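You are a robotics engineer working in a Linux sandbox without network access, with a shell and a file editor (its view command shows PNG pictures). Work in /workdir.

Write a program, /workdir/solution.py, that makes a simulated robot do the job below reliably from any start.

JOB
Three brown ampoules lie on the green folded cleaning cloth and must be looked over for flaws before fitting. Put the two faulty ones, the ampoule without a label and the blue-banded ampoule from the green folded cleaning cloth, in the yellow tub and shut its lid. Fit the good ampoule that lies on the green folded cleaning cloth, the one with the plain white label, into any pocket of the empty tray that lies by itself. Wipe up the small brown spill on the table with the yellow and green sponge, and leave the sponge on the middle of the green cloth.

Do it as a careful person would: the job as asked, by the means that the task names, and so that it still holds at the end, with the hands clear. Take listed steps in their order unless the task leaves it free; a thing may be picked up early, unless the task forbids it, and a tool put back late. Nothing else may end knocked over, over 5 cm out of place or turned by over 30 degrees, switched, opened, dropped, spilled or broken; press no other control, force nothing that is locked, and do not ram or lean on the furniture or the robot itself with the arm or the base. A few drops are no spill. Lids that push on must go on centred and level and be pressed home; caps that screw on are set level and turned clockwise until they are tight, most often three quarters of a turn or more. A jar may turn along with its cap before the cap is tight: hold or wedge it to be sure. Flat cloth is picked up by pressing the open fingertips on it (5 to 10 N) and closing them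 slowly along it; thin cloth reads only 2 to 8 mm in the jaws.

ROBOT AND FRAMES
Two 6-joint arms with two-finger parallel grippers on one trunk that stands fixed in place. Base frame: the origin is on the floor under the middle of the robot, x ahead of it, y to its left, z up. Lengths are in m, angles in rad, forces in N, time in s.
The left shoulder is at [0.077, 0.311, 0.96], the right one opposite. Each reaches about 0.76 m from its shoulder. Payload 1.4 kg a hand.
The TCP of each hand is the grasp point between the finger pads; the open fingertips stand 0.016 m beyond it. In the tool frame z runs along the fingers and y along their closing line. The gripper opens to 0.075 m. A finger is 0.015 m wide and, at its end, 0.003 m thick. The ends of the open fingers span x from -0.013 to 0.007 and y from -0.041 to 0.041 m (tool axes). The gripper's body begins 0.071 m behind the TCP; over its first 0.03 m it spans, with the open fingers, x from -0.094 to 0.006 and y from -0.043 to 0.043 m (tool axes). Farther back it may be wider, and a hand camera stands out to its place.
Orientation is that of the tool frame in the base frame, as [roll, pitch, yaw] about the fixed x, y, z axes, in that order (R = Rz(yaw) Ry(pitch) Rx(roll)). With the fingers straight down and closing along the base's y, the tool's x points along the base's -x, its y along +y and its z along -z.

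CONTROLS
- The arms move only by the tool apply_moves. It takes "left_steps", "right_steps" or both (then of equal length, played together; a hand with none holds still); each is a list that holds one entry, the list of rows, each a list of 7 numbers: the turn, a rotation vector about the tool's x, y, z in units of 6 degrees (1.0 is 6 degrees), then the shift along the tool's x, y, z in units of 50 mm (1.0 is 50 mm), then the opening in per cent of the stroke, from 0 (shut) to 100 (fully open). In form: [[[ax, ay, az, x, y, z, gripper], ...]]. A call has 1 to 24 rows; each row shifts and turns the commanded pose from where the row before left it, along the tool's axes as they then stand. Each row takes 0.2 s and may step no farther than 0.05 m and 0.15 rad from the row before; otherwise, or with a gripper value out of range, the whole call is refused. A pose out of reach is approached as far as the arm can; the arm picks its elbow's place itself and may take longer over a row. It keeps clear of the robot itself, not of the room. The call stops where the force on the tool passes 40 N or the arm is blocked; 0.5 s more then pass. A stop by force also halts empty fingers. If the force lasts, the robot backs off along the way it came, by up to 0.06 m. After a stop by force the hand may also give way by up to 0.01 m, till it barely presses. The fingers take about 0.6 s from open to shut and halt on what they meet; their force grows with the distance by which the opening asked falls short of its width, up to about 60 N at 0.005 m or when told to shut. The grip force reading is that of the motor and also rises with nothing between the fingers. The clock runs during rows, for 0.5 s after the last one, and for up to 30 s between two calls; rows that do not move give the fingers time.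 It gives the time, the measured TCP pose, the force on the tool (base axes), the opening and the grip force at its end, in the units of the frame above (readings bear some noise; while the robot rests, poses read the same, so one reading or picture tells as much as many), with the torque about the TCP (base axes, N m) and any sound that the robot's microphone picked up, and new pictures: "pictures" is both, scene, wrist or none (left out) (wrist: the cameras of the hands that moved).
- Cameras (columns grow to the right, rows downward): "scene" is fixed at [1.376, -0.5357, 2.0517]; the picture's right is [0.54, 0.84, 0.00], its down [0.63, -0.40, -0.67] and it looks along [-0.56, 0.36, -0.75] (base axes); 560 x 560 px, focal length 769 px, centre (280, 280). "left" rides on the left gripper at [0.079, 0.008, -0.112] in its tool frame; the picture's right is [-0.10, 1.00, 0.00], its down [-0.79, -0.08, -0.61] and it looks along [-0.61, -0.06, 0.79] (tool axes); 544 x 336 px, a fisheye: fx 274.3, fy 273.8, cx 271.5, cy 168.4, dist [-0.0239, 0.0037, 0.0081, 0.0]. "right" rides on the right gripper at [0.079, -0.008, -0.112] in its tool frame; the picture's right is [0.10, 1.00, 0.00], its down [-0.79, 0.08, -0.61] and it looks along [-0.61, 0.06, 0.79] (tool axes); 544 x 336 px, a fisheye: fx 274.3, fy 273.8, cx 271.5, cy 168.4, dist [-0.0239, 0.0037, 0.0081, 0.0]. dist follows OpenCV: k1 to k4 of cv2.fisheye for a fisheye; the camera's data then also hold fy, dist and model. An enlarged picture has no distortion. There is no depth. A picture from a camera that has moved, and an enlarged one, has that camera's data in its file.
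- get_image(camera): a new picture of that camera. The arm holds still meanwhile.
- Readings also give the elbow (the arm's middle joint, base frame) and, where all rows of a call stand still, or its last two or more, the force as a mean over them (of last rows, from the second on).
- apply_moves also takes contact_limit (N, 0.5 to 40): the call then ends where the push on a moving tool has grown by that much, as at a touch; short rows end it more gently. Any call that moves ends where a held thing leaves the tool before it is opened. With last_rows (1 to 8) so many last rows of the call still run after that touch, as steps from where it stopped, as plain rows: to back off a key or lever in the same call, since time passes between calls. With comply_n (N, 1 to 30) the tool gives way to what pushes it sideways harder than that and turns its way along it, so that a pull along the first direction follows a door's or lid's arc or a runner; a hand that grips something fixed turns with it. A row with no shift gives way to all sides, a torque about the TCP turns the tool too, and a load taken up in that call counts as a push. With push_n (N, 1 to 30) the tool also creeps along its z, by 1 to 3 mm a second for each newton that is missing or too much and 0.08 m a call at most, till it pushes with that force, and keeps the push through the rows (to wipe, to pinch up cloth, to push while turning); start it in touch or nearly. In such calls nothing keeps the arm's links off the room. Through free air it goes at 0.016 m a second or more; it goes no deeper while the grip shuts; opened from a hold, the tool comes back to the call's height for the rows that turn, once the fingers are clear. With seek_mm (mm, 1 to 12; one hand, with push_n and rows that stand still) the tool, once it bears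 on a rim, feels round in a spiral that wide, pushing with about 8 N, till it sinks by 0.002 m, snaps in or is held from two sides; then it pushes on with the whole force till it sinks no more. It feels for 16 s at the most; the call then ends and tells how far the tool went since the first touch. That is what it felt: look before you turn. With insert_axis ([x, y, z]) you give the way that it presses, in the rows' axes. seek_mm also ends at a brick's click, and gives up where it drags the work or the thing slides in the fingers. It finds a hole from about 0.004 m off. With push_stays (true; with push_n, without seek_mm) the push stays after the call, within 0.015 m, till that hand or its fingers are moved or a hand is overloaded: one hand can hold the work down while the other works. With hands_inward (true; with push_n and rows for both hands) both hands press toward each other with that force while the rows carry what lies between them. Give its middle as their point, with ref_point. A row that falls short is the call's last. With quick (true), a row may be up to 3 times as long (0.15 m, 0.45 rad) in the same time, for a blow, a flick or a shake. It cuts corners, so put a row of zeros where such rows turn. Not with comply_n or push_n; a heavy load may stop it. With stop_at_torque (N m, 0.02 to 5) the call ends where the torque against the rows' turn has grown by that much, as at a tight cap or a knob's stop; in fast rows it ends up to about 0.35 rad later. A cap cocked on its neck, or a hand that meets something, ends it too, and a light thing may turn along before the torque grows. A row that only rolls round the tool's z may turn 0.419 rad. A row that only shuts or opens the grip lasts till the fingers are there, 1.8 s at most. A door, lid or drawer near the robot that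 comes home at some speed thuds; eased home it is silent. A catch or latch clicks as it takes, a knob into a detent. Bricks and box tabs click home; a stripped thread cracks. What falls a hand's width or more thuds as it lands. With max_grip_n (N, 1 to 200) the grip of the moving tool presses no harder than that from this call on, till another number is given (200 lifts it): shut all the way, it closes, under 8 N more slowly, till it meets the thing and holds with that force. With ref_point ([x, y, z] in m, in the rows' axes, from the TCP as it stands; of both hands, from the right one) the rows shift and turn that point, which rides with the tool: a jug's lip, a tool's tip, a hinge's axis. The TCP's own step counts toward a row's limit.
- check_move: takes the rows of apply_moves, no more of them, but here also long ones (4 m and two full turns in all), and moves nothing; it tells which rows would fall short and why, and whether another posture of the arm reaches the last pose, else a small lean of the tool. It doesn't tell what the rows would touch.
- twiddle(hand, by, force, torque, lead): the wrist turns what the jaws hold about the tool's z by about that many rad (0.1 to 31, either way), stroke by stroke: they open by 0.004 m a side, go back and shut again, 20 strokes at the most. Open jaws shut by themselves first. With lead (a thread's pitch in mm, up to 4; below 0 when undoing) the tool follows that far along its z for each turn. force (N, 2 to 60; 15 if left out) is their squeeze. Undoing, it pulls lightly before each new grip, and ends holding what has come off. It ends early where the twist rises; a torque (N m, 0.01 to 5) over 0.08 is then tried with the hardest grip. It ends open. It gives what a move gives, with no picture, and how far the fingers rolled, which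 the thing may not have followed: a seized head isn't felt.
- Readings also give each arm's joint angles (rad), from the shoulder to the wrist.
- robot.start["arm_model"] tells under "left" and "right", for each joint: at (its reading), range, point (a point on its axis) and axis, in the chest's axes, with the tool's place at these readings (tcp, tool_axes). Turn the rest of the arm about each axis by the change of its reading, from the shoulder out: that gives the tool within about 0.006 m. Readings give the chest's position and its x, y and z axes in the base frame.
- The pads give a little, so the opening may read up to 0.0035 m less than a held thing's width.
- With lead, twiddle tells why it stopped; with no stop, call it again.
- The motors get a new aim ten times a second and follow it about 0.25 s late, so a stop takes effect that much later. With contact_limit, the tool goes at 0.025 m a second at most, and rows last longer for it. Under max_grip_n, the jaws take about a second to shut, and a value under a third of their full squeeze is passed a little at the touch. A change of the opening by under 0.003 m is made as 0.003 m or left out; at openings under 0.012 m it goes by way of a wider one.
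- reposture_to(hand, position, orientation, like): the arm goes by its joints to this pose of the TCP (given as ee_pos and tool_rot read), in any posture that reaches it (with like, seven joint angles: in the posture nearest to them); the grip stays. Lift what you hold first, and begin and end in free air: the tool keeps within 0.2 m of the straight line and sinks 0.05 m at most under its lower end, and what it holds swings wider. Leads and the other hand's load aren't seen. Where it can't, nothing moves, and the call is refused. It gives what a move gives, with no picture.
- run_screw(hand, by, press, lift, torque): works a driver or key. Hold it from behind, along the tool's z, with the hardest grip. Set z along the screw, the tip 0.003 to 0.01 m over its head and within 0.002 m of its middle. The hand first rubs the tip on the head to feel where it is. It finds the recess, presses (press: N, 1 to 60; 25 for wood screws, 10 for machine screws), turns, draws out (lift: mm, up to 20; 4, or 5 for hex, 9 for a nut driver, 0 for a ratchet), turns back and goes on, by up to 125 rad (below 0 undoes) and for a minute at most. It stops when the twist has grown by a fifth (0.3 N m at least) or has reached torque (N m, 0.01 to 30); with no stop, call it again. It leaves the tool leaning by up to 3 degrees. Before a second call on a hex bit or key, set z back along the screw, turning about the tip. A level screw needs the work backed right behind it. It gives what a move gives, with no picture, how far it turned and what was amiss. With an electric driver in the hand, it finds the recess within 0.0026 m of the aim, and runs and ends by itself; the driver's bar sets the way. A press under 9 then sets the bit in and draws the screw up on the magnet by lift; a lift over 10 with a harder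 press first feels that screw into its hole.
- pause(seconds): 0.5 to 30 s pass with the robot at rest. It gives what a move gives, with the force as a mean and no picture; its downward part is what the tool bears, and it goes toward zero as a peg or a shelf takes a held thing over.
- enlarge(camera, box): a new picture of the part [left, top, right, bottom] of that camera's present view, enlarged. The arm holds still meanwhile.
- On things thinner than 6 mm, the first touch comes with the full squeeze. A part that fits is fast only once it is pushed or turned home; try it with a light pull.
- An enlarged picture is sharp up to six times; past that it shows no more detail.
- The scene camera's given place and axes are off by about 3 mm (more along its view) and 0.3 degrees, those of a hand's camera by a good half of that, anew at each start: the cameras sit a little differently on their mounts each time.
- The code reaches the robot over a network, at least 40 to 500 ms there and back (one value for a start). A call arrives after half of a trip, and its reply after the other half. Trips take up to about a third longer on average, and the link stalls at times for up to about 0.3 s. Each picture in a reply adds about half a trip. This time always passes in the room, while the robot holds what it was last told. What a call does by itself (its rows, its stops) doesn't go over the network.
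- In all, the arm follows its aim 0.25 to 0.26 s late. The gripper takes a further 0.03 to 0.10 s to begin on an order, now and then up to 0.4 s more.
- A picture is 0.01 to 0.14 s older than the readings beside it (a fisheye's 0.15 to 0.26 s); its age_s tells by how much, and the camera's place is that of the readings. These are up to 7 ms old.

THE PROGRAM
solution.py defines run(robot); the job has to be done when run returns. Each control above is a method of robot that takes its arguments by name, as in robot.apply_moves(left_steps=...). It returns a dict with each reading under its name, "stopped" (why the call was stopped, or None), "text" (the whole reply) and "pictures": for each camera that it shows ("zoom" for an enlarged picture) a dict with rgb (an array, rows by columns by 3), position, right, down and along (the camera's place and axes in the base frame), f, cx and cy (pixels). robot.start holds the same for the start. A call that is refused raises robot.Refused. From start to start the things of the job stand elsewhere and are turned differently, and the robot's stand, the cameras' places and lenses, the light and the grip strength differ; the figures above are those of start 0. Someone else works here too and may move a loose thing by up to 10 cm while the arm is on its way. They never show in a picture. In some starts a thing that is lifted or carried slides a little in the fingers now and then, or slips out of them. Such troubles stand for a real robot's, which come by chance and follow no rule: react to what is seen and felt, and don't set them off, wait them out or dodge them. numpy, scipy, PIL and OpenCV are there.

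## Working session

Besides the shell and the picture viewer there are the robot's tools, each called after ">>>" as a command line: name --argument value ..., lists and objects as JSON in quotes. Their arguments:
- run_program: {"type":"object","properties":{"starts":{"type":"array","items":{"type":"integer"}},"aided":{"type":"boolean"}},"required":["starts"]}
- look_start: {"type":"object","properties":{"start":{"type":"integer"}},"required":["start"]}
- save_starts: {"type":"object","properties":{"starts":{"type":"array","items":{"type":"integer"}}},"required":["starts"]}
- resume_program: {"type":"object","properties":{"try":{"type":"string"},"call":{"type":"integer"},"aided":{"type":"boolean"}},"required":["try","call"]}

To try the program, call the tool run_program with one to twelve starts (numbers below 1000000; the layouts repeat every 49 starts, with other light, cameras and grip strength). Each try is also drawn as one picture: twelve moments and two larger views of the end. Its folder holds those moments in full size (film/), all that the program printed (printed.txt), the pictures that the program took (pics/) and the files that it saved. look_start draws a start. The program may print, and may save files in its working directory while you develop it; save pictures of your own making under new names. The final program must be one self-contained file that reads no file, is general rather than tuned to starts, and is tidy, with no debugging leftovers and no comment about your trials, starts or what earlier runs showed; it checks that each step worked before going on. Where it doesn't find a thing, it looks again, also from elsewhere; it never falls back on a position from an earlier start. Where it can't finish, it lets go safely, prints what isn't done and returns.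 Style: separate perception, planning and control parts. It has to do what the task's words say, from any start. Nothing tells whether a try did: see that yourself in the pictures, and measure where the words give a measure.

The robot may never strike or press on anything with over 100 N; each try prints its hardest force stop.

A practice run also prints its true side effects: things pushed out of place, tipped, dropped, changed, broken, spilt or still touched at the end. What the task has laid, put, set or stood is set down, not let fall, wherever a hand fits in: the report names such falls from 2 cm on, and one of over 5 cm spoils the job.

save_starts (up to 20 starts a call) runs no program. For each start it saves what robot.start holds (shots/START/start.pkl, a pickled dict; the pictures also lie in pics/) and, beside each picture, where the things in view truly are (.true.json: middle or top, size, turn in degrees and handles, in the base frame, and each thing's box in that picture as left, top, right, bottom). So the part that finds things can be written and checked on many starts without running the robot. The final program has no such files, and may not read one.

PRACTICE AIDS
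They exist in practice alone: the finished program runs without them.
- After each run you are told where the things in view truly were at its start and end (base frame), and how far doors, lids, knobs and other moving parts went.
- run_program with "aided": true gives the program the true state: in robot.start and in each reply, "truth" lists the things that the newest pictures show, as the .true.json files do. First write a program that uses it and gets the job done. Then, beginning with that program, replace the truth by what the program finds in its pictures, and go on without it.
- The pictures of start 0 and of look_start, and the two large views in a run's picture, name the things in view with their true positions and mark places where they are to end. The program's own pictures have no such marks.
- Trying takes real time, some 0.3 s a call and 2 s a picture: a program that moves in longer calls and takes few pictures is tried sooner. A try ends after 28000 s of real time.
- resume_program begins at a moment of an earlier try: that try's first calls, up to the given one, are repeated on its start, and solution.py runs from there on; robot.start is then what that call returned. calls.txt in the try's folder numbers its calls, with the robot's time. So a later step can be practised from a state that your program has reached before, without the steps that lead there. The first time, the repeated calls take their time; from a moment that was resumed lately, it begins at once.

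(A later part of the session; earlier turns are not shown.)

```bash
cd /workdir; cat src/e_planning.py
```

```text
# =============================================================================
# Planning: reach, clearance and routes
# =============================================================================

JAWS = {"ampoule": 0.032, "sponge": STROKE}        # opening for the approach
TUB_JAWS, DRAG_JAWS, NARROW_JAWS = 0.019, 0.02, 0.021
HOVER = 0.055
EASY_TILT, MOST_TILT = 30, 42                      # of the fingers in a grasp, in degrees
ROOMY = 0.032                                      # clearance kept on the way between places
HEEL = 0.0239                                      # from an ampoule's middle to the edge of its foot
HEEL_ENTRY = -0.0218                               # where along a pocket that edge goes in
WIPE_PATH = np.array([[0, 1.8], [0, -1], [1, -1], [1, 1], [-1, 1], [-1, -1], [0, -1], [0, 1], [0, -1], [0, 1],
                      [0, 0]]) * [0.014, 0.034]    # about the spill's middle; it starts on dry wood


@dataclass(frozen=True)
class Plan:
    """Key poses of an action. `held` is the pose, in the tool's axes, that a grasped thing will have."""
    cost: float = np.inf
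    poses: np.ndarray = None
    held: np.ndarray = None

    def __bool__(self):
        return bool(np.isfinite(self.cost))


def boxes_of(thing):
    """A thing as boxes: (pose, half sizes)."""
    def box(half, low, high, x=0.0, y=0.0, parent=np.eye(4)):
        return thing.pose @ parent @ frame([x, y, (low + high) / 2]), np.array([*half, (high - low) / 2])

    if thing.kind == "tub":
        (x, y), wall, lid = TUB_HALF, TUB_WALL / 2, lid_frame(thing.lid)
        return ([box((wall, y), 0, TUB_HEIGHT, x=side * (x - wall)) for side in (1, -1)]
                + [box((x, wall), 0, TUB_HEIGHT, y=side * (y - wall)) for side in (1, -1)]
                + [box((length / 2, half_width), 0, LID_THICKNESS, x=length / 2, parent=lid)
                   for length, half_width in ((LID_LENGTH, LID_HALF_WIDTH), (TAB_LENGTH, TAB_HALF_WIDTH))])
    sizes = {"cloth": (CLOTH_HALF, 0, CLOTH_HEIGHT), "sponge": (SPONGE_HALF, 0, SPONGE_HEIGHT),
             "tray": (TRAY_HALF, 0, TRAY_HEIGHT), "ampoule": ((0.025, AMPOULE_RADIUS), -AMPOULE_RADIUS, AMPOULE_RADIUS)}
    return [box(*sizes[thing.kind])] if thing.kind in sizes else []


def box_gap(points, pose, half):
    """Signed distances of points from a box."""
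    axes, middle = pose[:3, :3].astype(points.dtype), pose[:3, 3] @ pose[:3, :3]
    x, y, z = (np.abs(points @ axes[:, k] - float(middle[k])) - float(half[k]) for k in range(3))
    outside = np.sqrt(np.maximum(x, 0) ** 2 + np.maximum(y, 0) ** 2 + np.maximum(z, 0) ** 2)
    return outside + np.minimum(np.maximum(np.maximum(x, y), z), 0)


def skin_of(kind):
    """Points on a thing that can be carried, in its own axes."""
    if kind == "sponge":
        return np.vstack([rim_of(SPONGE_HALF, z, 0.015) for z in (0, SPONGE_HEIGHT)])
    return revolved([(-0.025, 0.005), (-0.012, 0.005), (0.0, 0.005), (0.012, 0.003), (0.025, 0.002)], 4)


def hull_of(opening, kind=None, held=None):
    """The hand and its load as rows of x, y, z (tool axes), radius, and 1 for the parts that do the touching."""
    def balls(points, radius, front=0):
        points = np.asarray(points, float)
        doubt = 0.05 * np.linalg.norm(points - TIP_IN_TOOL, axis=1) * (1 - front)     # the tilt is never exact
        return np.column_stack([points, radius + doubt, np.full(len(points), front)])

    rows = [balls(finger_points(side, opening, 0.01), 0.0, 1) for side in (1, -1)]
    rows += [balls(palm_points(0.025), 0.002), balls(lattice([-0.044], [0], [-0.11, -0.14, -0.166]), 0.031),
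             balls(lattice([-0.086], [-0.02, 0.02], [-0.098]), 0.014),
             balls(lattice(span(-0.01, 0.06, 0.018), [0], [-0.117]), 0.014), balls([HOUSING_IN_TOOL], HOUSING_RADIUS - 0.003)]
    if kind:
        rows.append(balls(carry(held, skin_of(kind)), 0.0, 1))
    return np.vstack(rows)


class Planner:
    """Plans for one arm, among the things as they are known."""

    BEAM = frame([0.035, 0.0, 0.807]), np.array([0.12, 0.44, 0.022])       # the arms stand on it
    FURNITURE = [("table", frame([0.72, 0.0, TABLE_Z - 0.1]), np.array([0.48, 1.0, 0.1])), ("beam", *BEAM),
                 ("shoulders", frame([0.03, 0.0, 0.9]), np.array([0.08, 0.35, 0.08]))]
    CLUTTER = 0.012         # extra height above the table for all but the fingers and their load

    def __init__(self, skew, things):
        self.hand, self.skew, self.things = skew.hand, skew, things
        self.boxes = self.FURNITURE + [(name, *box) for name, thing in things.items() for box in boxes_of(thing)]

    def without(self, name):
        return Planner(self.skew, {key: thing for key, thing in self.things.items() if key != name})

    def strain(self, poses):
        """A cost for nearing the joints' limits; infinite out of reach."""
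        margin = joint_margin(self.skew.joints(poses))
        return np.where(margin < 0, np.inf, 12 * np.maximum(0.3 - margin, 0) ** 2)

    def gaps(self, points):
        """For each box, its name and the points' signed distances from it."""
        points = points.astype(np.float32)
        return ((name, box_gap(points, pose, half)) for name, pose, half in self.boxes)

    def clearance(self, poses, hull, touching=()):
        """The arm's least distance from anything; fingers and load may meet what `touching` names."""
        flat = poses.reshape(-1, 4, 4)
        elbow, knuckle, across, _ = arm_links(self.hand, solve_arm(self.hand, flat))
        arm = np.stack([knuckle, 0.7 * knuckle + 0.3 * elbow, carry(flat, WRIST_IN_TOOL) - 0.055 * across], axis=1)
        radius, front = np.append(hull[:, 3], [0.05, 0.045, 0.045]), np.append(hull[:, 4], [0, 0, 0])
        housing = carry(self.skew.reading(flat), HOUSING_IN_TOOL)      # the robot shuns its beam by its own readings
        least = box_gap(housing, *self.BEAM) - HOUSING_RADIUS
        for name, gap in self.gaps(np.concatenate([carry(flat, hull[:, :3]), arm], axis=1)):
            allowance = radius + self.CLUTTER * (1 - front) * (name == "table") - front * (name in touching)
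            least = np.minimum(least, (gap - allowance.astype(np.float32)).min(axis=1))
        return least.reshape(poses.shape[:-2])

    def cheapest(self, poses, costs, hull, wanted, touching=(), least=0.004):
        """Of candidates (each a row of key poses), the index and the full cost of the best."""
        costs = costs + self.strain(poses).max(axis=1)
        chosen, best = 0, np.inf
        for batch in np.array_split(np.argsort(costs), len(costs) // 40 + 1):
            if costs[batch[0]] >= best:
                break
            gap = self.clearance(poses[batch], hull, touching).min(axis=1)
            total = costs[batch] + np.where(gap < least, np.inf, 4 * np.maximum(1 - gap / wanted, 0) ** 2)
            if total.min() < best:
                chosen, best = batch[total.argmin()], total.min()
        return chosen, best

    def best_of(self, poses, *demands, **options):
        chosen, cost = self.cheapest(poses, *demands, **options)
        return Plan(cost, poses[chosen])

    def sweep(self, start, goal, step):
        """Poses from start (left out) to goal with every joint turning evenly."""
        first, last = self.skew.joints(start), self.skew.joints(goal)
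        distance, angle = gap_between(start, goal)
        count = int(np.ceil(max(1.15 * distance / step, angle / 0.11, np.abs(last - first).max() / 0.13, 1)))
        joints = first + np.arange(1, count + 1)[:, None] / count * (last - first)
        return self.skew.true_pose(arm_links(self.hand, joints)[3])

    def ways_out(self, pose):
        """A pose, and the poses within reach that lie higher, back along the fingers or closer to the robot."""
        inward = -heading(bearing(self.hand, pose[:3, 3]) + np.array([0, 0.9, -0.9]))
        backs = np.vstack([np.outer([0, -0.035, -0.08], pose[:3, 2]), 0.05 * inward, 0.11 * inward])
        shifts = np.concatenate([backs + rise * UP for rise in (0, 0.025, 0.055, 0.1, 0.15, 0.2)])[1:]
        ways = frame(pose[:3, 3] + shifts, pose[:3, :3])
        return np.concatenate([[pose], ways[np.isfinite(self.strain(ways))]])

    def route(self, start, goal, hull, step):
        """The shortest way that draws out, swings over and goes in with room to spare; None if there is none."""
        ends = np.array([start, goal])
        end_gaps = self.clearance(ends, hull)

        def lack_along(first, path):
            """By how much a path comes closer to things than it should; infinite where it may touch them."""
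            dense = np.concatenate([path, (path + np.concatenate([[first], path[:-1]])) / 2])
            away = np.linalg.norm(tip_of(dense)[:, None] - tip_of(ends), axis=-1)
            gap = self.clearance(dense, hull)
            lack = np.max(np.minimum(ROOMY, (end_gaps + 0.25 * away).min(axis=1)) - gap)
            return lack if gap.min() > min(0.004, end_gaps.min() - 0.002) else np.inf

        outs, overs = ways = self.ways_out(start), self.ways_out(goal)
        leg_lack = cache(lambda end, way: way and lack_along(ends[end], line_between(ends[end], ways[end][way], step)))
        out_length, in_length = (np.linalg.norm(tip_of(way) - tip_of(way[0]), axis=1) for way in ways)
        lengths = 1.2 * (out_length[:, None] + in_length) + np.linalg.norm(tip_of(outs)[:, None] - tip_of(overs), axis=-1)
        best, least_lack = None, 0.7 * ROOMY
        for out, over in zip(*np.unravel_index(np.argsort(lengths, axis=None), lengths.shape)):
            lack = max(leg_lack(0, out), leg_lack(1, over))
            if lack < least_lack - 0.001:
                swing = self.sweep(outs[out], overs[over], step)
                lack = max(lack, lack_along(outs[out], swing))
            if lack < least_lack - 0.001:
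                best, least_lack = np.concatenate([line_between(start, outs[out], step)[:None if out else 0], swing,
                                                   line_between(overs[over], goal, step)[:None if over else 0]]), lack
                if lack < 0.002:
                    break
        return best


# =============================================================================
# Planning: the poses for each action
# =============================================================================

def raised(poses, *heights):
    """For each pose, a row of key poses at these heights above it."""
    return np.stack([shifted(poses, np.multiply.outer(height, UP)) for height in heights], axis=-3)


def plan_view(planner, point, distance, hull, target=None, yaw=None, aside=False):
    """A pose from which the hand's camera looks down on a point, past the fingers and past other things.

    With `aside` the point appears beside a bulky load.
    """
    ahead = bearing(planner.hand, point)
    turns, tilts, scales, sides = lattice(np.radians(np.arange(-90, 91, 15)), np.radians(np.arange(-5, 56, 6)),
                                          [1, 1.25], [-0.6, 0.6] if aside else [0]).T
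    lens, aim = np.array([0.079, 0, -0.112]), unit(np.array([-0.42, 0, 0.91]) + sides[:, None] * [0, 1, 0])
    rotations = tool_rotation(ahead + turns, tilts)
    poses = frame(point - np.einsum("nij,nj->ni", rotations, lens + distance * scales[:, None] * aim), rotations)
    sight = point + np.linspace(0.1, 0.8, 12)[:, None, None] * (carry(poses, lens) - point)
    hidden = sum(ramp(-gap.min(axis=0), -0.035, 0) for name, gap in planner.gaps(sight) if name == "tub" != target)
    costs = 2 * np.abs(tilts - 0.1) + np.abs(wrap(ahead + turns - (ahead if yaw is None else yaw))) + scales + hidden
    return planner.best_of(poses[:, None], costs, hull, 0.045, least=0.02)


def grasp_choices(name, thing, most_tilt):
    """Ways to grip a thing: tool poses, the thing's pose in the hand once the jaws have aligned it, and costs."""
    tilts = span(0 if name == "plain" else 6, most_tilt, 6)
    if thing.kind == "ampoule":             # the foot of the good one has to stick out far enough for its pocket
        flip, twist, tilt, lean, along = lattice([0, 180], span(-30, 30, 10), tilts, [-8, 0, 8],
                                                 [-0.003 if name == "plain" else -0.009]).T
        height, costs = -0.0037, np.abs(tilt - 8) / 25 + (twist / 18) ** 2 + (lean / 8) ** 2
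        costs += (np.maximum(tilt - 18, 0) / 12) ** 2                  # the camera's view of it gets too flat
    else:
        flip, twist, tilt, lean, along = lattice([0, 180], span(-12, 12, 6), tilts, span(-8, 8, 4), span(-0.02, 0.02, 0.01)).T
        height = 0.007 + 0.0003 * np.abs(lean)
        costs = np.abs(tilt - 18) / 30 + (twist / 9) ** 2 + (lean / 7) ** 2 + (along / 0.018) ** 2
    flip, twist, tilt, lean = np.radians([flip, twist, tilt, lean])
    points = carry(thing.pose, np.stack(np.broadcast_arrays(along, 0.0, height), axis=-1))
    aligned = tool_pose(points, tool_rotation(thing.yaw + flip, tilt))
    return tool_pose(points, tool_rotation(thing.yaw + flip + twist, tilt, lean)), np.linalg.inv(aligned) @ thing.pose, costs


def jaws_for(things, name):
    """The opening in which to approach a thing: narrow for an ampoule on the tray or next to another one."""
    thing = things[name]
    crowded = any(np.linalg.norm(things[label].position - thing.position) < 0.04 for label in things.keys() & LABELS - {name})
    return NARROW_JAWS if name in LABELS and (crowded or thing.ground == "plastic") else JAWS[thing.kind]


def any_purpose(planner, held):
    return 0.0


def plan_grasp(planner, name, purpose, most_tilt=MOST_TILT):
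    """The grasp that is best together with what follows; `purpose(planner, held)` is the cost of that."""
    thing = planner.things[name]
    poses, helds, costs = grasp_choices(name, thing, most_tilt)
    keys, hull = raised(poses, HOVER / 2, HOVER / 2, 0), hull_of(jaws_for(planner.things, name))
    keys[:, 0] = shifted(keys[:, 0], -0.6 * HOVER * poses[:, :3, 2])
    touching = ("table", "cloth", name, *LABELS) + ("tray", "tub") * (thing.ground == "plastic")
    later = planner.without(name)
    floor = costs + planner.strain(keys).max(axis=1)
    rough = np.column_stack([helds[:, 0, 0] / 0.02, helds[:, 2, 0] / 0.02, helds[:, 0, 3] / 0.006]).round()
    groups = np.unique(rough, axis=0, return_inverse=True)[1].ravel()
    best = Plan()
    for group in sorted(set(groups), key=lambda g: floor[groups == g].min()):
        members = np.flatnonzero(groups == group)
        if floor[members].min() >= best.cost - 0.2:
            break
        chosen, cost = planner.cheapest(keys[members], costs[members], hull, 0.015, touching)
        if cost < best.cost:
            held = helds[members[chosen]]
            best = min(best, Plan(cost + purpose(later, held), keys[members[chosen]], held), key=lambda plan: plan.cost)
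    return best


def plan_drag(planner):
    """Poses above the sponge, with the fingertips on its top, and where they have drawn it toward the arm."""
    sponge, best = planner.things["sponge"], Plan()
    top, ahead = sponge.position + SPONGE_HEIGHT * UP, bearing(planner.hand, sponge.position)
    ways, lengths = lattice(np.radians(span(-45, 45, 15)), [0.06, 0.09]).T
    pulls = -lengths[:, None] * heading(ahead + ways)
    for swing, tilt in np.radians(lattice([-30, 0, 30], span(15, 55, 10))):
        on = tool_pose(top, tool_rotation(ahead + swing, tilt))
        poses = np.array([[shifted(on, 0.04 * UP), on, shifted(on, pull / 2), shifted(on, pull)] for pull in pulls])
        costs = np.abs(ways) + 20 * (lengths.max() - lengths) + abs(swing) + tilt
        hull = hull_of(DRAG_JAWS, "sponge", np.linalg.inv(on) @ sponge.pose)
        best = min(best, planner.without("sponge").best_of(poses, costs, hull, 0.02, ("table",)), key=lambda plan: plan.cost)
    return best


def plan_tub_release(planner, held):
    """Poses above the tub and as deep inside it as the hand fits with its ampoule."""
    tub, hull = planner.things["tub"], hull_of(TUB_JAWS, "ampoule", held)
    turns, tilts, leans, depths = lattice(np.radians(span(-75, 75, 15)), np.radians(span(0, 80, 10)),
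                                          np.radians([-20, 0, 20]), span(-0.015, 0.069, 0.012)).T
    rotations = tool_rotation(bearing(planner.hand, tub.position) + turns - tub.yaw, tilts, leans)
    points = (hull[:, :3] - TIP_IN_TOOL) @ np.swapaxes(rotations, 1, 2)
    inside = (points[..., 2] - depths[:, None] < 0.008) & (hull[:, 4] > 0)
    inside[:, -len(skin_of("ampoule")):] = True
    room = np.subtract(TUB_HALF, TUB_WALL)
    low = -room - np.where(inside[..., None], points[..., :2], np.inf).min(axis=1)
    high = room - np.where(inside[..., None], points[..., :2], -np.inf).max(axis=1)
    spare, middle = (high - low) / 2, (high + low) / 2
    toward = unit((SHOULDER_AXIS[planner.hand] - tub.position) @ tub.pose[:3, :2])
    places = np.concatenate([middle + share * np.maximum(spare - 0.012, 0) * np.clip(2 * toward, -1, 1) for share in (0, 1)])
    rotations, depths, lowest = (np.concatenate([values] * 2) for values in (rotations, depths, points[..., 2][:, hull[:, 4] > 0].min(axis=1)))
    poses = tub.pose @ tool_pose(np.column_stack([places, TUB_HEIGHT - depths]), rotations)
    fall = TUB_HEIGHT - depths + lowest - TUB_WALL
    costs = np.tile(np.where(spare.min(axis=1) < 0.008, np.inf, np.abs(leans) + 0.3 * np.abs(turns)), 2)
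    costs = costs + np.maximum(fall - 0.02, 0) / 0.025 + np.where(fall < 0.01, np.inf, 0) + np.repeat([0, 0.3], len(turns))
    rise = np.maximum(depths - lowest + 0.022, 0)
    return planner.best_of(raised(poses, rise, rise / 2, 0 * rise), costs, hull, 0.014)


def plan_lid_push(planner, goal):
    """Shut fingertips that come in behind the lid and lead it round its hinge to the angle `goal`."""
    tub, hull = planner.things["tub"], hull_of(0.0)
    yaws, tilts, leans = lattice(np.radians(span(-100, 100, 12.5)), np.radians(span(0, 80, 10)), np.radians(span(-60, 60, 20))).T
    rotations = tool_rotation(bearing(planner.hand, tub.position) + yaws, tilts, leans)
    index, out, aside = lattice(np.arange(len(yaws)), [0.054, 0.068], [-0.034, -0.017, 0, 0.017, 0.034]).T
    index, fingers = index.astype(int), hull[hull[:, 4] > 0, :3] - TIP_IN_TOOL

    def pushing(angle, chosen, gap=0.0):
        """Poses that just touch the lid at an angle, and how far the touch is from being square."""
        lid = tub.pose @ lid_frame(angle)
        x, y, z = np.moveaxis(fingers @ np.swapaxes(rotations[index[chosen]], 1, 2) @ lid[:3, :3], -1, 0)
        on_lid = (x + out[chosen, None] < TAB_LENGTH) & (np.abs(y + aside[chosen, None]) < LID_HALF_WIDTH + 0.004)
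        on_lid &= (x + out[chosen, None] < LID_LENGTH + 0.004) | (np.abs(y + aside[chosen, None]) < TAB_HALF_WIDTH + 0.008)
        lead = np.where(on_lid, -z, 0)
        tips = np.column_stack([out[chosen], aside[chosen], LID_THICKNESS + lead.max(axis=1) + gap])
        return tool_pose(carry(lid, tips), rotations[index[chosen]]), (lead / (np.hypot(x, y) + 0.012)).max(axis=1)

    usable = np.flatnonzero(np.isfinite(planner.strain(
        tool_pose(carry(tub.pose @ lid_frame(tub.lid), np.column_stack([out, aside, 0 * out])), rotations[index]))))
    if not len(usable):
        return Plan()
    behind = pushing(tub.lid, usable, 0.018)[0]
    arc, slips = zip(*(pushing(angle, usable) for angle in np.linspace(tub.lid, goal, 4)))
    poses = np.stack([shifted(behind, -0.045 * behind[:, :3, 2]), behind, *arc], axis=1)
    costs = 6 * np.max(slips, axis=0) ** 2 + (aside[usable] / 0.04) ** 2 + (0.068 - out[usable]) / 0.03
    costs += (0.4 * np.abs(yaws) + 0.5 * np.abs(leans) + (1.5 if goal == 0 else 0.3) * tilts)[index[usable]]
    swung = Planner(planner.skew, {**planner.things, "tub": replace(tub, lid=0.0)})
    order = np.argsort(costs + planner.strain(poses).max(axis=1))[:600]
    entry = planner.clearance(poses[order, :2], hull).min(axis=1)
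    costs = costs[order] + np.where(entry < 0.008, np.inf, 4 * np.maximum(1 - entry / 0.016, 0) ** 2)
    chosen, cost = swung.cheapest(poses[order, 2:5], costs + planner.strain(poses[order]).max(axis=1), hull, 0.015)
    best = usable[order[chosen:chosen + 1]]
    arc = [pushing(angle, best)[0][0] for angle in span(tub.lid, goal, 0.12)]
    return Plan(cost, np.array([*poses[order[chosen], :2], *arc]))


def heel_of(pose):
    """The lowest point of an ampoule that slopes down toward its foot."""
    axis = pose[:3, 0]
    return pose[:3, 3] - HEEL * axis - 0.005 * unit(UP - axis[2] * axis)


def seat_pose(tray, heel, slope):
    """An ampoule that slopes down along the pockets, with its lowest point at `heel` in the tray's axes."""
    pose = frame(np.zeros(3), turn([0, -slope, 0]))
    return tray.pose @ shifted(pose, heel - heel_of(pose))


def choose_pocket(planner, held):
    """The pocket and the ampoule's slope that the arm serves most easily, and the cost of that."""
    if held[0, 0] > 0:                      # the foot has to point at the camera
        return None, None, np.inf
    pockets, slopes = lattice(POCKETS, np.radians([22, 19, 16])).T
    poses = np.array([seat_pose(planner.things["tray"], [HEEL_ENTRY - 0.002, pocket, 0.004], slope)
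                      for pocket, slope in zip(pockets, slopes)]) @ np.linalg.inv(held)
    costs = (pockets / 0.06) ** 2 + 25 * (slopes.max() - slopes)
    chosen, cost = planner.cheapest(raised(poses, 0.03, 0), costs, hull_of(0.016, "ampoule", held), 0.015, ("table", "tray"))
    return pockets[chosen], slopes[chosen], cost


def plan_wipe(planner, held):
    """A pose above the start of the sponge's way over the spill, then the corners of that way."""
    spill, turns = planner.things["spill"], np.radians(span(-105, 105, 15))
    yaws = bearing(planner.hand, spill.position) + turns + np.pi * (held[0, 0] > 0)
    way = np.array([[*WIPE_PATH[0], 0.035], *np.pad(WIPE_PATH, ((0, 0), (0, 1)))])
    middles = frame(spill.position, turn(yaws[:, None] * UP))[:, None]
    keys = np.concatenate([middles @ frame(way * [1, side, 1]) for side in (1, -1)]) @ np.linalg.inv(held)
    return planner.best_of(keys, np.tile(0.4 * np.abs(turns), 2), hull_of(0.04, "sponge", held), 0.02, ("table",))


def plan_laying(planner, kind, held, places, yaw=None):
    """Poses above and at the first-rate one of `places` (rows of x, y, z, cost), the thing turned near `yaw`."""
    index, yaws, slopes = lattice(np.arange(len(places)), np.radians(np.arange(0, 360, 15)), np.radians([-10, -5, 0, 5, 10])).T
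    places = np.asarray(places)[index.astype(int)]
    rotations = turn(yaws[:, None] * UP) @ turn(slopes[:, None] * [0, 1, 0])
    lift = 0.04 * np.abs(slopes) if kind == "sponge" else AMPOULE_RADIUS + 0.02 * np.abs(slopes)
    poses = frame(places[:, :3] + lift[:, None] * UP, rotations) @ np.linalg.inv(held)
    costs = places[:, 3] + 6 * np.abs(slopes) + 0.3 * np.abs(planner.skew.joints(poses)[:, 5])
    if yaw is not None:
        costs += 2 * np.abs(wrap(yaws - yaw, SYMMETRY[kind]))
    return planner.best_of(raised(poses, 0.035, 0), costs, hull_of(JAWS[kind], kind, held), 0.02, ("table", "cloth"))
```

```bash
cd /workdir; cat src/b2_shapes.py src/d_finding.py
```

```text
# =============================================================================
# Shapes of the gripper and of the things (own axes, z = 0 where a thing rests)
# =============================================================================

TABLE_Z = 0.72
CLOTH_HALF, CLOTH_HEIGHT = (0.081, 0.082), 0.020
SPONGE_HALF, SPONGE_HEIGHT = (0.045, 0.030), 0.032
TRAY_HALF, TRAY_HEIGHT, TRAY_SKIRT = (0.030, 0.071), 0.007, 0.002      # x runs along the pockets, foot end first
POCKETS = (np.arange(10) - 4.5) * 0.013
SEATED_HEIGHT = 0.006
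TUB_HALF, TUB_HEIGHT, TUB_WALL = (0.0425, 0.055), 0.095, 0.003      # x points at the hinge
HINGE = np.array([0.045, 0.0, TUB_HEIGHT])
LID_LENGTH, LID_HALF_WIDTH, LID_THICKNESS, TAB_LENGTH, TAB_HALF_WIDTH = 0.088, 0.056, 0.004, 0.100, 0.015
AMPOULE_RADIUS = 0.0052                               # x runs from foot to tip; profiles are (x, radius)
AMPOULE_FOOT = np.array([[-25, 3.6], [-23.9, 4.95], [-20.2, 4.95]]) / 1000
AMPOULE_BODY = np.array([[-25, 3.6], [-23.9, 5.0], [0.0, 5.1], [2.3, 4.1], [4.7, 2.5]]) / 1000
AMPOULE_HEAD = np.array([[6.2, 2.4], [9.8, 3.1], [23.8, 1.9], [25, 0.9]]) / 1000
FINGER_SECTIONS = np.array([[16, -6, 2.5], [0, -20, 5.0], [-8, -28, 6.5], [-35, -54, 19], [-42, -66, 22.5],
                            [-52, -96, 27], [-64, -96, 27]]) / 1000      # (z, back edge x, thickness)
FINGER_FRONT = 0.006
HOUSING_IN_TOOL, HOUSING_RADIUS = np.array([0.085, 0.0, -0.12]), 0.027      # of the hand's camera


@dataclass(frozen=True)
class Thing:
    """Where something lies. `lid` is the tub's opening angle, `ground` what the thing rests on."""
    kind: str
    position: np.ndarray
    yaw: float = 0.0
    lid: float = 0.0
    ground: str = "table"

    @property
    def pose(self):
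        return frame(self.position, turn(self.yaw * UP))


def lattice(*axes):
    return np.stack(np.meshgrid(*axes, indexing="ij"), axis=-1).reshape(-1, len(axes)).astype(float)


def span(low, high, spacing):
    return np.linspace(low, high, int(np.ceil(abs(high - low) / spacing)) + 1)


def sheet_of(half, z, spacing, inset=0.0):
    """Points that fill a level rectangle."""
    return lattice(*(span(inset - h, h - inset, spacing) for h in half), [z])


def rim_of(half, z, spacing, outset=0.0):
    """Points along the border of a level rectangle."""
    points = sheet_of(half, z, spacing, -outset)
    return points[np.any(np.abs(points[:, :2]) > np.add(half, outset - 1e-6), axis=1)]


def block(half, low, high, bevel=0.0):
    """Corners of an upright block with bevelled upright edges."""
    x, y = half
    return np.unique(np.vstack([lattice([-x, x], [bevel - y, y - bevel], [low, high]),
                                lattice([bevel - x, x - bevel], [-y, y], [low, high])]), axis=0)


def revolved(profile, count=24):
    angle = np.arange(count) * 2 * np.pi / count
    return np.vstack([np.column_stack([np.full(count, x), r * np.cos(angle), r * np.sin(angle)]) for x, r in profile])


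def lid_frame(angle):
    """The lid's axes in the tub's: x from the hinge to the tab, z out of its outer face."""
    angle = np.asarray(angle, float)
    zero = np.zeros_like(angle)
    return frame(HINGE, turn(np.stack([zero, angle, zero], axis=-1)) @ np.diag([-1.0, -1.0, 1.0]))


def lid_corners(angle):
    return carry(lid_frame(angle), lattice([0.003, LID_LENGTH], [-LID_HALF_WIDTH, LID_HALF_WIDTH], [0, LID_THICKNESS]))


def finger_points(side, opening, spacing):
    """Points on one finger's edges and outer face, in tool axes."""
    points = []
    for z in np.unique(np.concatenate([span(0.016, -0.064, spacing), FINGER_SECTIONS[:, 0]]).round(4)):
        back, thickness = (np.interp(-z, -FINGER_SECTIONS[:, 0], FINGER_SECTIONS[:, k]) for k in (1, 2))
        points += [lattice(span(back, FINGER_FRONT, 2 * spacing), [opening / 2 + thickness], [z]),
                   lattice([back, FINGER_FRONT], [opening / 2], [z])]
    return np.vstack(points) * [1, side, 1]


def palm_points(spacing):
    """Points on the gripper's body, in tool axes."""
    half = (0.0515, 0.043)
    return np.vstack([rim_of(half, z, spacing) for z in (-0.062, -0.075, -0.088)]
                     + [sheet_of(half, -0.062, 1.5 * spacing, 0.015)]) + [-0.0455, 0, 0]


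# =============================================================================
# Perception: finding things in a picture and fitting their outlines
# =============================================================================

WORK_AREA = np.array([[0.20, -0.56], [0.80, 0.42]])
NEAR_AREA = np.array([[0.20, -0.45], [0.62, 0.42]])      # where low work within easy reach lies
SYMMETRY = {"cloth": np.pi / 2, "sponge": np.pi, "tray": np.pi, "spill": 0.0, "tub": 2 * np.pi, "ampoule": 2 * np.pi}
SURE_MATCH = {"cloth": 0.6, "sponge": 0.65, "tray": 0.6, "spill": 0.5, "tub": 0.45}
SURE_AMPOULE = {"cloth": 0.55, "table": 0.65, "plastic": 0.5}      # by the ground that it lies on
RIM_SWELL = 0.025       # the glass's glow makes an ampoule look this much nearer than it is
SPONGE_COLOURS = {"table": "green", "cloth": "scourer"}
AMPOULE_COLOURS = {"cloth": ("on cloth", "green", "not green"),      # ground: inside, around, within the outline
                   "table": ("not wood", "wood", "not wood"), "plastic": ("glass", "not glass", "glass")}


def patches_of(thing):
    """What a thing looks like from afar: (colour, weight, points on one level)."""
    if thing.kind == "cloth":
        return [("green", 1, sheet_of(CLOTH_HALF, CLOTH_HEIGHT, 0.005, 0.008)),
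                ("not green", 0.4, rim_of(CLOTH_HALF, CLOTH_HEIGHT / 2, 0.003, 0.012))]
    if thing.kind == "sponge":
        top = SPONGE_COLOURS[thing.ground]
        return [(top, 1, sheet_of(SPONGE_HALF, SPONGE_HEIGHT, 0.003, 0.003)),
                ("not " + top, 1, rim_of(SPONGE_HALF, SPONGE_HEIGHT - 0.003, 0.003, 0.008))]
    if thing.kind == "tray":
        return [("plastic", 1, sheet_of(TRAY_HALF, TRAY_HEIGHT, 0.003, 0.003)),
                ("wood", 1, rim_of(TRAY_HALF, TRAY_HEIGHT, 0.003, 0.009))]
    if thing.kind == "spill":
        ring = heading(np.arange(48) * np.pi / 24)
        return [("tea", 1, np.vstack([ring * r for r in (0.004, 0.009, 0.014)])), ("wood", 0.6, ring * 0.034)]
    if thing.kind == "tub":
        across = span(0.005 - LID_HALF_WIDTH, LID_HALF_WIDTH - 0.005, 0.003)
        lid = [carry(lid_frame(thing.lid), lattice([out], across, [0.002])) for out in (0.02, 0.05, 0.08)]
        return ([("tub", 1, rim_of(TUB_HALF, z, 0.003, -0.005)) for z in (0.006, 0.045, 0.089)]
                + [("lid", 0.5, row) for row in lid])
    inside, around, _ = AMPOULE_COLOURS[thing.ground]
    body = lattice(span(-0.023, 0.002, 0.001), span(-0.0035, 0.0035, 0.001), [0])
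    if inside == "glass":
        body = body[(np.abs(body[:, 0] + 0.011) > 0.0095) & (np.abs(body[:, 1]) < 0.003)]      # leaves out the label
    beside = np.vstack([lattice(span(-0.024, 0.002, 0.001), [-0.0085, 0.0085], [0]),
                        lattice(span(0.008, 0.026, 0.001), [-0.0055, 0.0055], [0]),
                        lattice([-0.033, 0.030], span(-0.005, 0.005, 0.001), [0])])
    head = lattice(span(0.008, 0.022, 0.001), [-0.001, 0, 0.001], [0])
    return [(inside, 1, body), (inside, 0.6, head), (around, 1.6, beside)]


def parts_of(thing):
    """A thing's convex parts that have a sharp outline: (colour, corners in the base frame)."""
    parts = []
    if thing.kind == "sponge":
        parts = [(SPONGE_COLOURS[thing.ground], block(SPONGE_HALF, SPONGE_HEIGHT - 0.006, SPONGE_HEIGHT, 0.005))]
    elif thing.kind == "tray":
        parts = [("pale", block(TRAY_HALF, TRAY_HEIGHT - TRAY_SKIRT, TRAY_HEIGHT))]
    elif thing.kind == "tub":
        parts = [("mustard", block(TUB_HALF, 0.0, TUB_HEIGHT)), ("white", lid_corners(thing.lid))]
    elif thing.kind == "ampoule":
        body = AMPOULE_FOOT if thing.ground == "plastic" else AMPOULE_BODY
        glow = [0, 0.0008 * (thing.ground == "table")]         # the glass's rim looks like the wood
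        parts = [(AMPOULE_COLOURS[thing.ground][2], revolved(profile - glow)) for profile in (body, AMPOULE_HEAD)]
    return [(colour, carry(thing.pose, corners)) for colour, corners in parts]


def search(shot, thing, reach=None, count=1, allowed=None):
    """The best matches, as (score, thing), within `reach` of where `thing` lay or else anywhere.

    `allowed(places)` tells where it can lie at all.
    """
    cell = 0.0012 if thing.kind == "ampoule" else 0.003
    low, high = NEAR_AREA if thing.kind in ("cloth", "tray", "spill") else WORK_AREA
    if reach is not None:
        low, high = np.clip([thing.position[:2] - reach, thing.position[:2] + reach], low, high)
    patches = patches_of(thing)
    pad = int(max(np.linalg.norm(points[:, :2], axis=1).max() for _, _, points in patches) / cell) + 2
    axes = [np.arange(a - pad * cell, b + (pad + 1) * cell, cell) for a, b in zip(low, high)]
    grid = np.stack(np.meshgrid(*axes, indexing="ij"), axis=-1)
    views = [shot.top_view(2 * shot.colours[colour] - 1, grid, thing.position[2] + points[0, 2])
             for colour, _, points in patches]
    total, period = sum(weight for _, weight, _ in patches), SYMMETRY[thing.kind]
    best, best_yaw = np.full(grid.shape[:2], -1.0), np.zeros(grid.shape[:2])
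    for yaw in thing.yaw + (wrap(np.arange(0, period - 0.01, np.pi / 24), period) if period else np.zeros(1)):
        score = 0
        for view, (_, weight, points) in zip(views, patches):
            kernel = np.zeros((2 * pad + 1,) * 2, np.float32)
            np.add.at(kernel, tuple(pad + np.round(points @ turn(yaw * UP)[:2].T / cell).astype(int).T), 1)
            score = score + cv2.filter2D(view, -1, kernel * (weight / total / max(len(points), 1)), borderType=0)
        if thing.kind == "tub" and reach:       # with its lid down it looks much the same from all sides
            score = score - min(0.3 * abs(yaw - thing.yaw), 0.12 + 0.02 * abs(yaw - thing.yaw))
        best_yaw[score > best] = yaw
        best = np.maximum(best, score)
    best[np.any((grid < low - cell) | (grid > high + cell), axis=-1)] = -1
    if allowed:
        best[~allowed(grid)] = -1
    found = []
    for _ in range(count):
        index = np.unravel_index(best.argmax(), best.shape)
        position, yaw = np.append(grid[index], thing.position[2]), best_yaw[index]
        found.append((best[index], replace(thing, position=position, yaw=yaw)))
        best[np.all(np.abs((grid - grid[index]) @ turn(yaw * UP)[:2, :2]) < (0.045, 0.009), axis=-1)] = -1
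    return found


def silhouette(camera, pose, corners, count):
    """Samples along a convex part's silhouette: weights on its corners, pixels and outward normals."""
    hull = cv2.convexHull(camera.project(corners, pose).astype(np.float32), returnPoints=False).ravel()
    after = np.roll(hull, -1)
    ends = np.cumsum(np.linalg.norm(corners[after] - corners[hull], axis=1))
    along = np.interp((np.arange(count) + 0.5) / count * ends[-1], np.append(0, ends), np.arange(len(hull) + 1))
    edge, share = along.astype(int), along % 1
    weights = np.zeros((count, len(corners)))
    weights[np.arange(count), hull[edge]] += 1 - share
    weights[np.arange(count), after[edge]] += share
    points = weights @ corners
    pixels = camera.project(points, pose)
    tangent = unit(camera.project(points + 1e-4 * unit(corners[after[edge]] - corners[hull[edge]]), pose) - pixels)
    return weights, pixels, tangent[:, ::-1] * [1, -1]


def find_edges(shot, colour, pixels, normals, reach):
    """Along each normal, within `reach` pixels: where the colour ends, how clearly, and whether it is in view."""
    offsets = np.arange(-int(reach) - 5, int(reach) + 6, dtype=float)
    track = pixels[:, None] + offsets[:, None] * normals[:, None]
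    seen = sample(shot.clear, track) > 0.99
    step = ndimage.correlate1d(sample(shot.colours[colour], track), np.array([1, 1, 1, 0, 0, 0, -1, -1, -1]) / 3)
    step *= ndimage.minimum_filter1d(seen, 7) & (np.abs(offsets) <= reach)
    peak = np.argmax(step * np.exp(-0.5 * (offsets / (reach + 1)) ** 2), axis=1)
    change = np.linalg.norm(np.gradient(sample(shot.tones, track), axis=1) * [1.5, 1.0, 0.3], axis=-1)
    pull = change ** 4 * (np.abs(offsets - offsets[peak, None]) <= 2) + 1e-12 * (offsets == offsets[peak, None])
    return pull @ offsets / pull.sum(axis=1), step[np.arange(len(peak)), peak], seen[:, len(offsets) // 2]


def overlapped(outlines, normals):
    """For all samples on convex outlines: whether they lie within another outline, which may hide them."""
    beyond = np.einsum("nk,pmk->npm", outlines.reshape(-1, 2), normals) - np.sum(outlines * normals, axis=-1)
    within = beyond.max(axis=-1) < 1.5
    within[np.arange(len(within)), np.repeat(np.arange(len(outlines)), outlines.shape[1])] = False
    return within.any(axis=1)


def fit_outline(shot, scene, spread, reaches, expected=0.0, count=110):
    """Fit parameters so that the silhouettes lie on the picture's edges.

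    `scene(parameters)` gives the camera's pose and the convex parts; the parameters start at zero and
    should lie within `spread` of `expected`. `reaches` (m) are the ever narrower bands searched for edges.
    Returns the parameters and, for each part, the share of its visible outline that the picture confirms.
    """
    camera, spread, values = shot.camera, np.asarray(spread), np.zeros(len(spread))
    for reach in (*reaches, reaches[-1]):
        pose, parts = scene(values)
        scale = camera.focal[0] / np.linalg.norm(parts[0][1].mean(axis=0) - pose[:3, 3])
        band = max(reach * scale, 2.0)
        weights, outlines, edges = [], [], []
        for colour, corners in parts:
            mix, pixels, normals = silhouette(camera, pose, corners, count)
            offset, strength, seen = find_edges(shot, colour, pixels, normals, band)
            weights.append(mix)
            outlines.append(pixels)
            edges.append((normals, np.sum(pixels * normals, axis=1) + offset, strength, seen))
        normals, target, strength, seen = (np.concatenate(column) for column in zip(*edges))

        def misfit(trial):
            trial_pose, trial_parts = scene(trial)
            points = np.vstack([mix @ corners for mix, (_, corners) in zip(weights, trial_parts)])
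            return np.sum(camera.project(points, trial_pose) * normals, axis=1) - target

        for _ in range(4):
            error = misfit(values)
            slope = np.column_stack([misfit(values + 1e-3 * row) - error for row in np.diag(spread)]) / 1e-3
            trust = 0.25 * ramp(strength, 0.25, 0.6) / (1 + (error / (0.35 * band)) ** 2) ** 2
            trust *= min(1.0, (reaches[-1] * scale + 2) / band) ** 2
            values = values - spread * np.linalg.solve(slope.T @ (trust[:, None] * slope) + np.eye(len(spread)),
                                                       slope.T @ (trust * error) + (values - expected) / spread)
    confirmed = (strength > 0.3) & (np.abs(misfit(values)) < 0.6 * band)
    seen &= confirmed | ~overlapped(np.array(outlines), normals.reshape(-1, count, 2))
    confirmed, seen = (flags.reshape(-1, count).sum(axis=1) for flags in (confirmed, seen))
    return values, confirmed / np.maximum(seen, 0.4 * count)


def refine(shot, things):
    """Fit things that lie level, and with them the slant of the hand that took the picture.

    Returns the fitted things, for each how well the picture confirms its parts, and the slant.
    """
    def moved(values):
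        return [replace(thing, position=thing.position + [x, y, 0], yaw=thing.yaw + yaw, lid=thing.lid + lid)
                for thing, (x, y, yaw, lid) in zip(things, values[3:].reshape(-1, 4))]

    def scene(values):
        return shot.pose_with(shot.slant + values[:3]), [part for thing in moved(values) for part in parts_of(thing)]

    expected = np.append(-shot.slant, np.zeros(4 * len(things)))
    reaches = (0.012, 0.008, 0.004, 0.002, 0.0012)
    if things[0].kind == "ampoule":
        reaches = (0.003, 0.002, 0.001, 0.0006) if things[0].ground == "cloth" else (0.003, 0.002, 0.0012)
    if any(thing.kind in ("tub", "tray") for thing in things):
        spread = [shot.tilt_doubt + 1e-5] * 2 + [0.004]
    elif things[0].kind == "sponge" or things[0].ground == "cloth":      # their outlines tell little of the tilt
        spread = [0.006, 0.006, 0.003]
    else:                                   # too faint an outline to tell the slant by
        spread, expected = [1e-5] * 3, 0.0
    values, confirmed = fit_outline(shot, scene, spread + [0.02, 0.02, 0.2, 0.1] * len(things), reaches, expected)
    ends = np.cumsum([len(parts_of(thing)) for thing in things])
    return moved(values), np.split(confirmed, ends[:-1]), shot.slant + values[:3]


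def confirmation(shot, thing):
    """How well the picture confirms each part of a thing, once it is fitted."""
    return refine(shot, [thing])[1][0]


def track_tub(shot, tub):
    """The tub as a picture from close above shows it, and the hand's slant; None if it is not about there."""
    shifts = [np.zeros(3), *(0.012 * heading(np.arange(6) * np.pi / 3))]
    fits = [refine(shot, [replace(tub, position=tub.position + shift)]) for shift in shifts]
    (fitted,), (shares,), slant = max(fits, key=lambda fit: fit[1][0].sum())
    there = shares.mean() > 0.33 and np.linalg.norm(fitted.position - tub.position) < 0.025
    return replace(fitted, lid=tub.lid) if there else None, slant


def lid_angle(shot, tub):
    """The opening at which the lid of a located tub covers the most white and the least else."""
    evidence = (2 * shot.colours["white"] - 1) * shot.clear
    face = (0.1 * shot.camera.focal[0] / np.linalg.norm(tub.position + 0.1 * UP - shot.camera.pose[:3, 3])) ** 2

    def score(angle):
        outline = shot.camera.project(carry(tub.pose, lid_corners(angle))).round().astype(np.int32)
        covered = cv2.fillConvexPoly(np.zeros_like(evidence), cv2.convexHull(outline), 1)
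        return np.sum(evidence * covered) / face - 0.04 * abs(angle - tub.lid)

    return max(np.radians(np.arange(0, 126, 4)), key=score)


def read_label(shot, ampoule):
    """'bare', 'blue' or 'plain', from the colours along the side of the body that faces the camera."""
    facing = unit((shot.camera.pose[:3, 3] - ampoule.position) @ ampoule.pose[:3, :3] * [0, 1, 1])
    around = turn(span(-0.9, 0.9, 0.1)[:, None] * [1, 0, 0]) @ facing * AMPOULE_RADIUS
    along = span(-0.024, -0.004, 0.0004)
    pixels = shot.camera.project(carry(ampoule.pose, along[:, None, None] * [1, 0, 0] + around))
    band = ndimage.uniform_filter1d(sample(shot.colours["blue"], pixels).mean(axis=1), 4).max()
    paper = sample(shot.colours["paper"], pixels)[along > -0.015].mean()
    return "blue" if band > 0.4 else "plain" if paper > 0.45 else "bare"


def fit_ampoule(shot, lens, guess, play, parts):
    """Fit a labelled ampoule by two parts, foot and head. `lens` (the camera's pose) and `guess` share their axes.

    `play` tells how far the guess may be off along x, y and z and about y. Returns the pose and its quality.
    """
    def moved(pose, values):
        return frame(pose[:3, 3] + values[..., :3], turn(values[..., 3:] * [0, 1, 0]) @ pose[:3, :3])

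    trials = moved(guess, lattice(*(span(-most, most, step) for most, step in zip(play, (0.001, 0.001, 0.0015, 0.075)))))
    score = 0
    for (colour, corners), weight in zip(parts, (1.0, 0.8)):
        mix, _, normals = silhouette(shot.camera, lens, carry(guess, corners), 32)
        pixels = shot.camera.project(carry(trials, mix @ corners), lens)
        for side in (1, -1):
            shown = sample(shot.colours[colour], pixels - side * 0.006 * shot.camera.focal[0] * normals)
            score = score + side * weight * shown.mean(axis=1)
    best = trials[np.argmax(score)]

    def scene(values):
        return lens, [(colour, carry(moved(best, values), corners)) for colour, corners in parts]

    values, confirmed = fit_outline(shot, scene, np.clip(play, 1e-5, [0.003, 0.002, 0.003, 0.1]), (0.0015, 0.001, 0.0005))
    return moved(best, values), confirmed.mean()


def fit_held(shot, held):
    """The pose, in the tool's axes, of the ampoule between the fingers, and the fit's quality."""
    parts = [("amber", revolved(AMPOULE_FOOT)), ("dark", revolved(AMPOULE_HEAD))]
    pose, quality = fit_ampoule(shot, shot.mount, held, (0.012, 0.002, 0.006, 0.45), parts)
    ray, former = pose[:3, 3] - shot.mount[:3, 3], held[:3, 3] - shot.mount[:3, 3]
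    depth = (np.linalg.norm(ray) * (1 + RIM_SWELL) + former @ unit(ray)) / 2       # one picture tells depth poorly
    return frame(shot.mount[:3, 3] + depth * unit(ray), pose[:3, :3]), quality


def lies_seated(shot, tray, pocket):
    """Whether the picture shows an ampoule that lies flat in this pocket of the tray."""
    foot = revolved(AMPOULE_FOOT)
    parts = [("amber", foot[foot[:, 2] > -0.0015]), ("amber", revolved(AMPOULE_HEAD))]      # the tray hides the underside
    lens, seat = np.linalg.inv(tray.pose) @ shot.camera.pose, frame([0, pocket, SEATED_HEIGHT])
    pose, quality = fit_ampoule(shot, lens, seat, (0.015, 0.004, 0.0, 0.25), parts)
    along, across, slope = pose[0, 3], pose[1, 3] - pocket, np.degrees(pose[2, 0])
    return quality > 0.35 and -0.002 < along < 0.0033 and abs(across) < 0.002 and -5.5 < slope < 2.7
```

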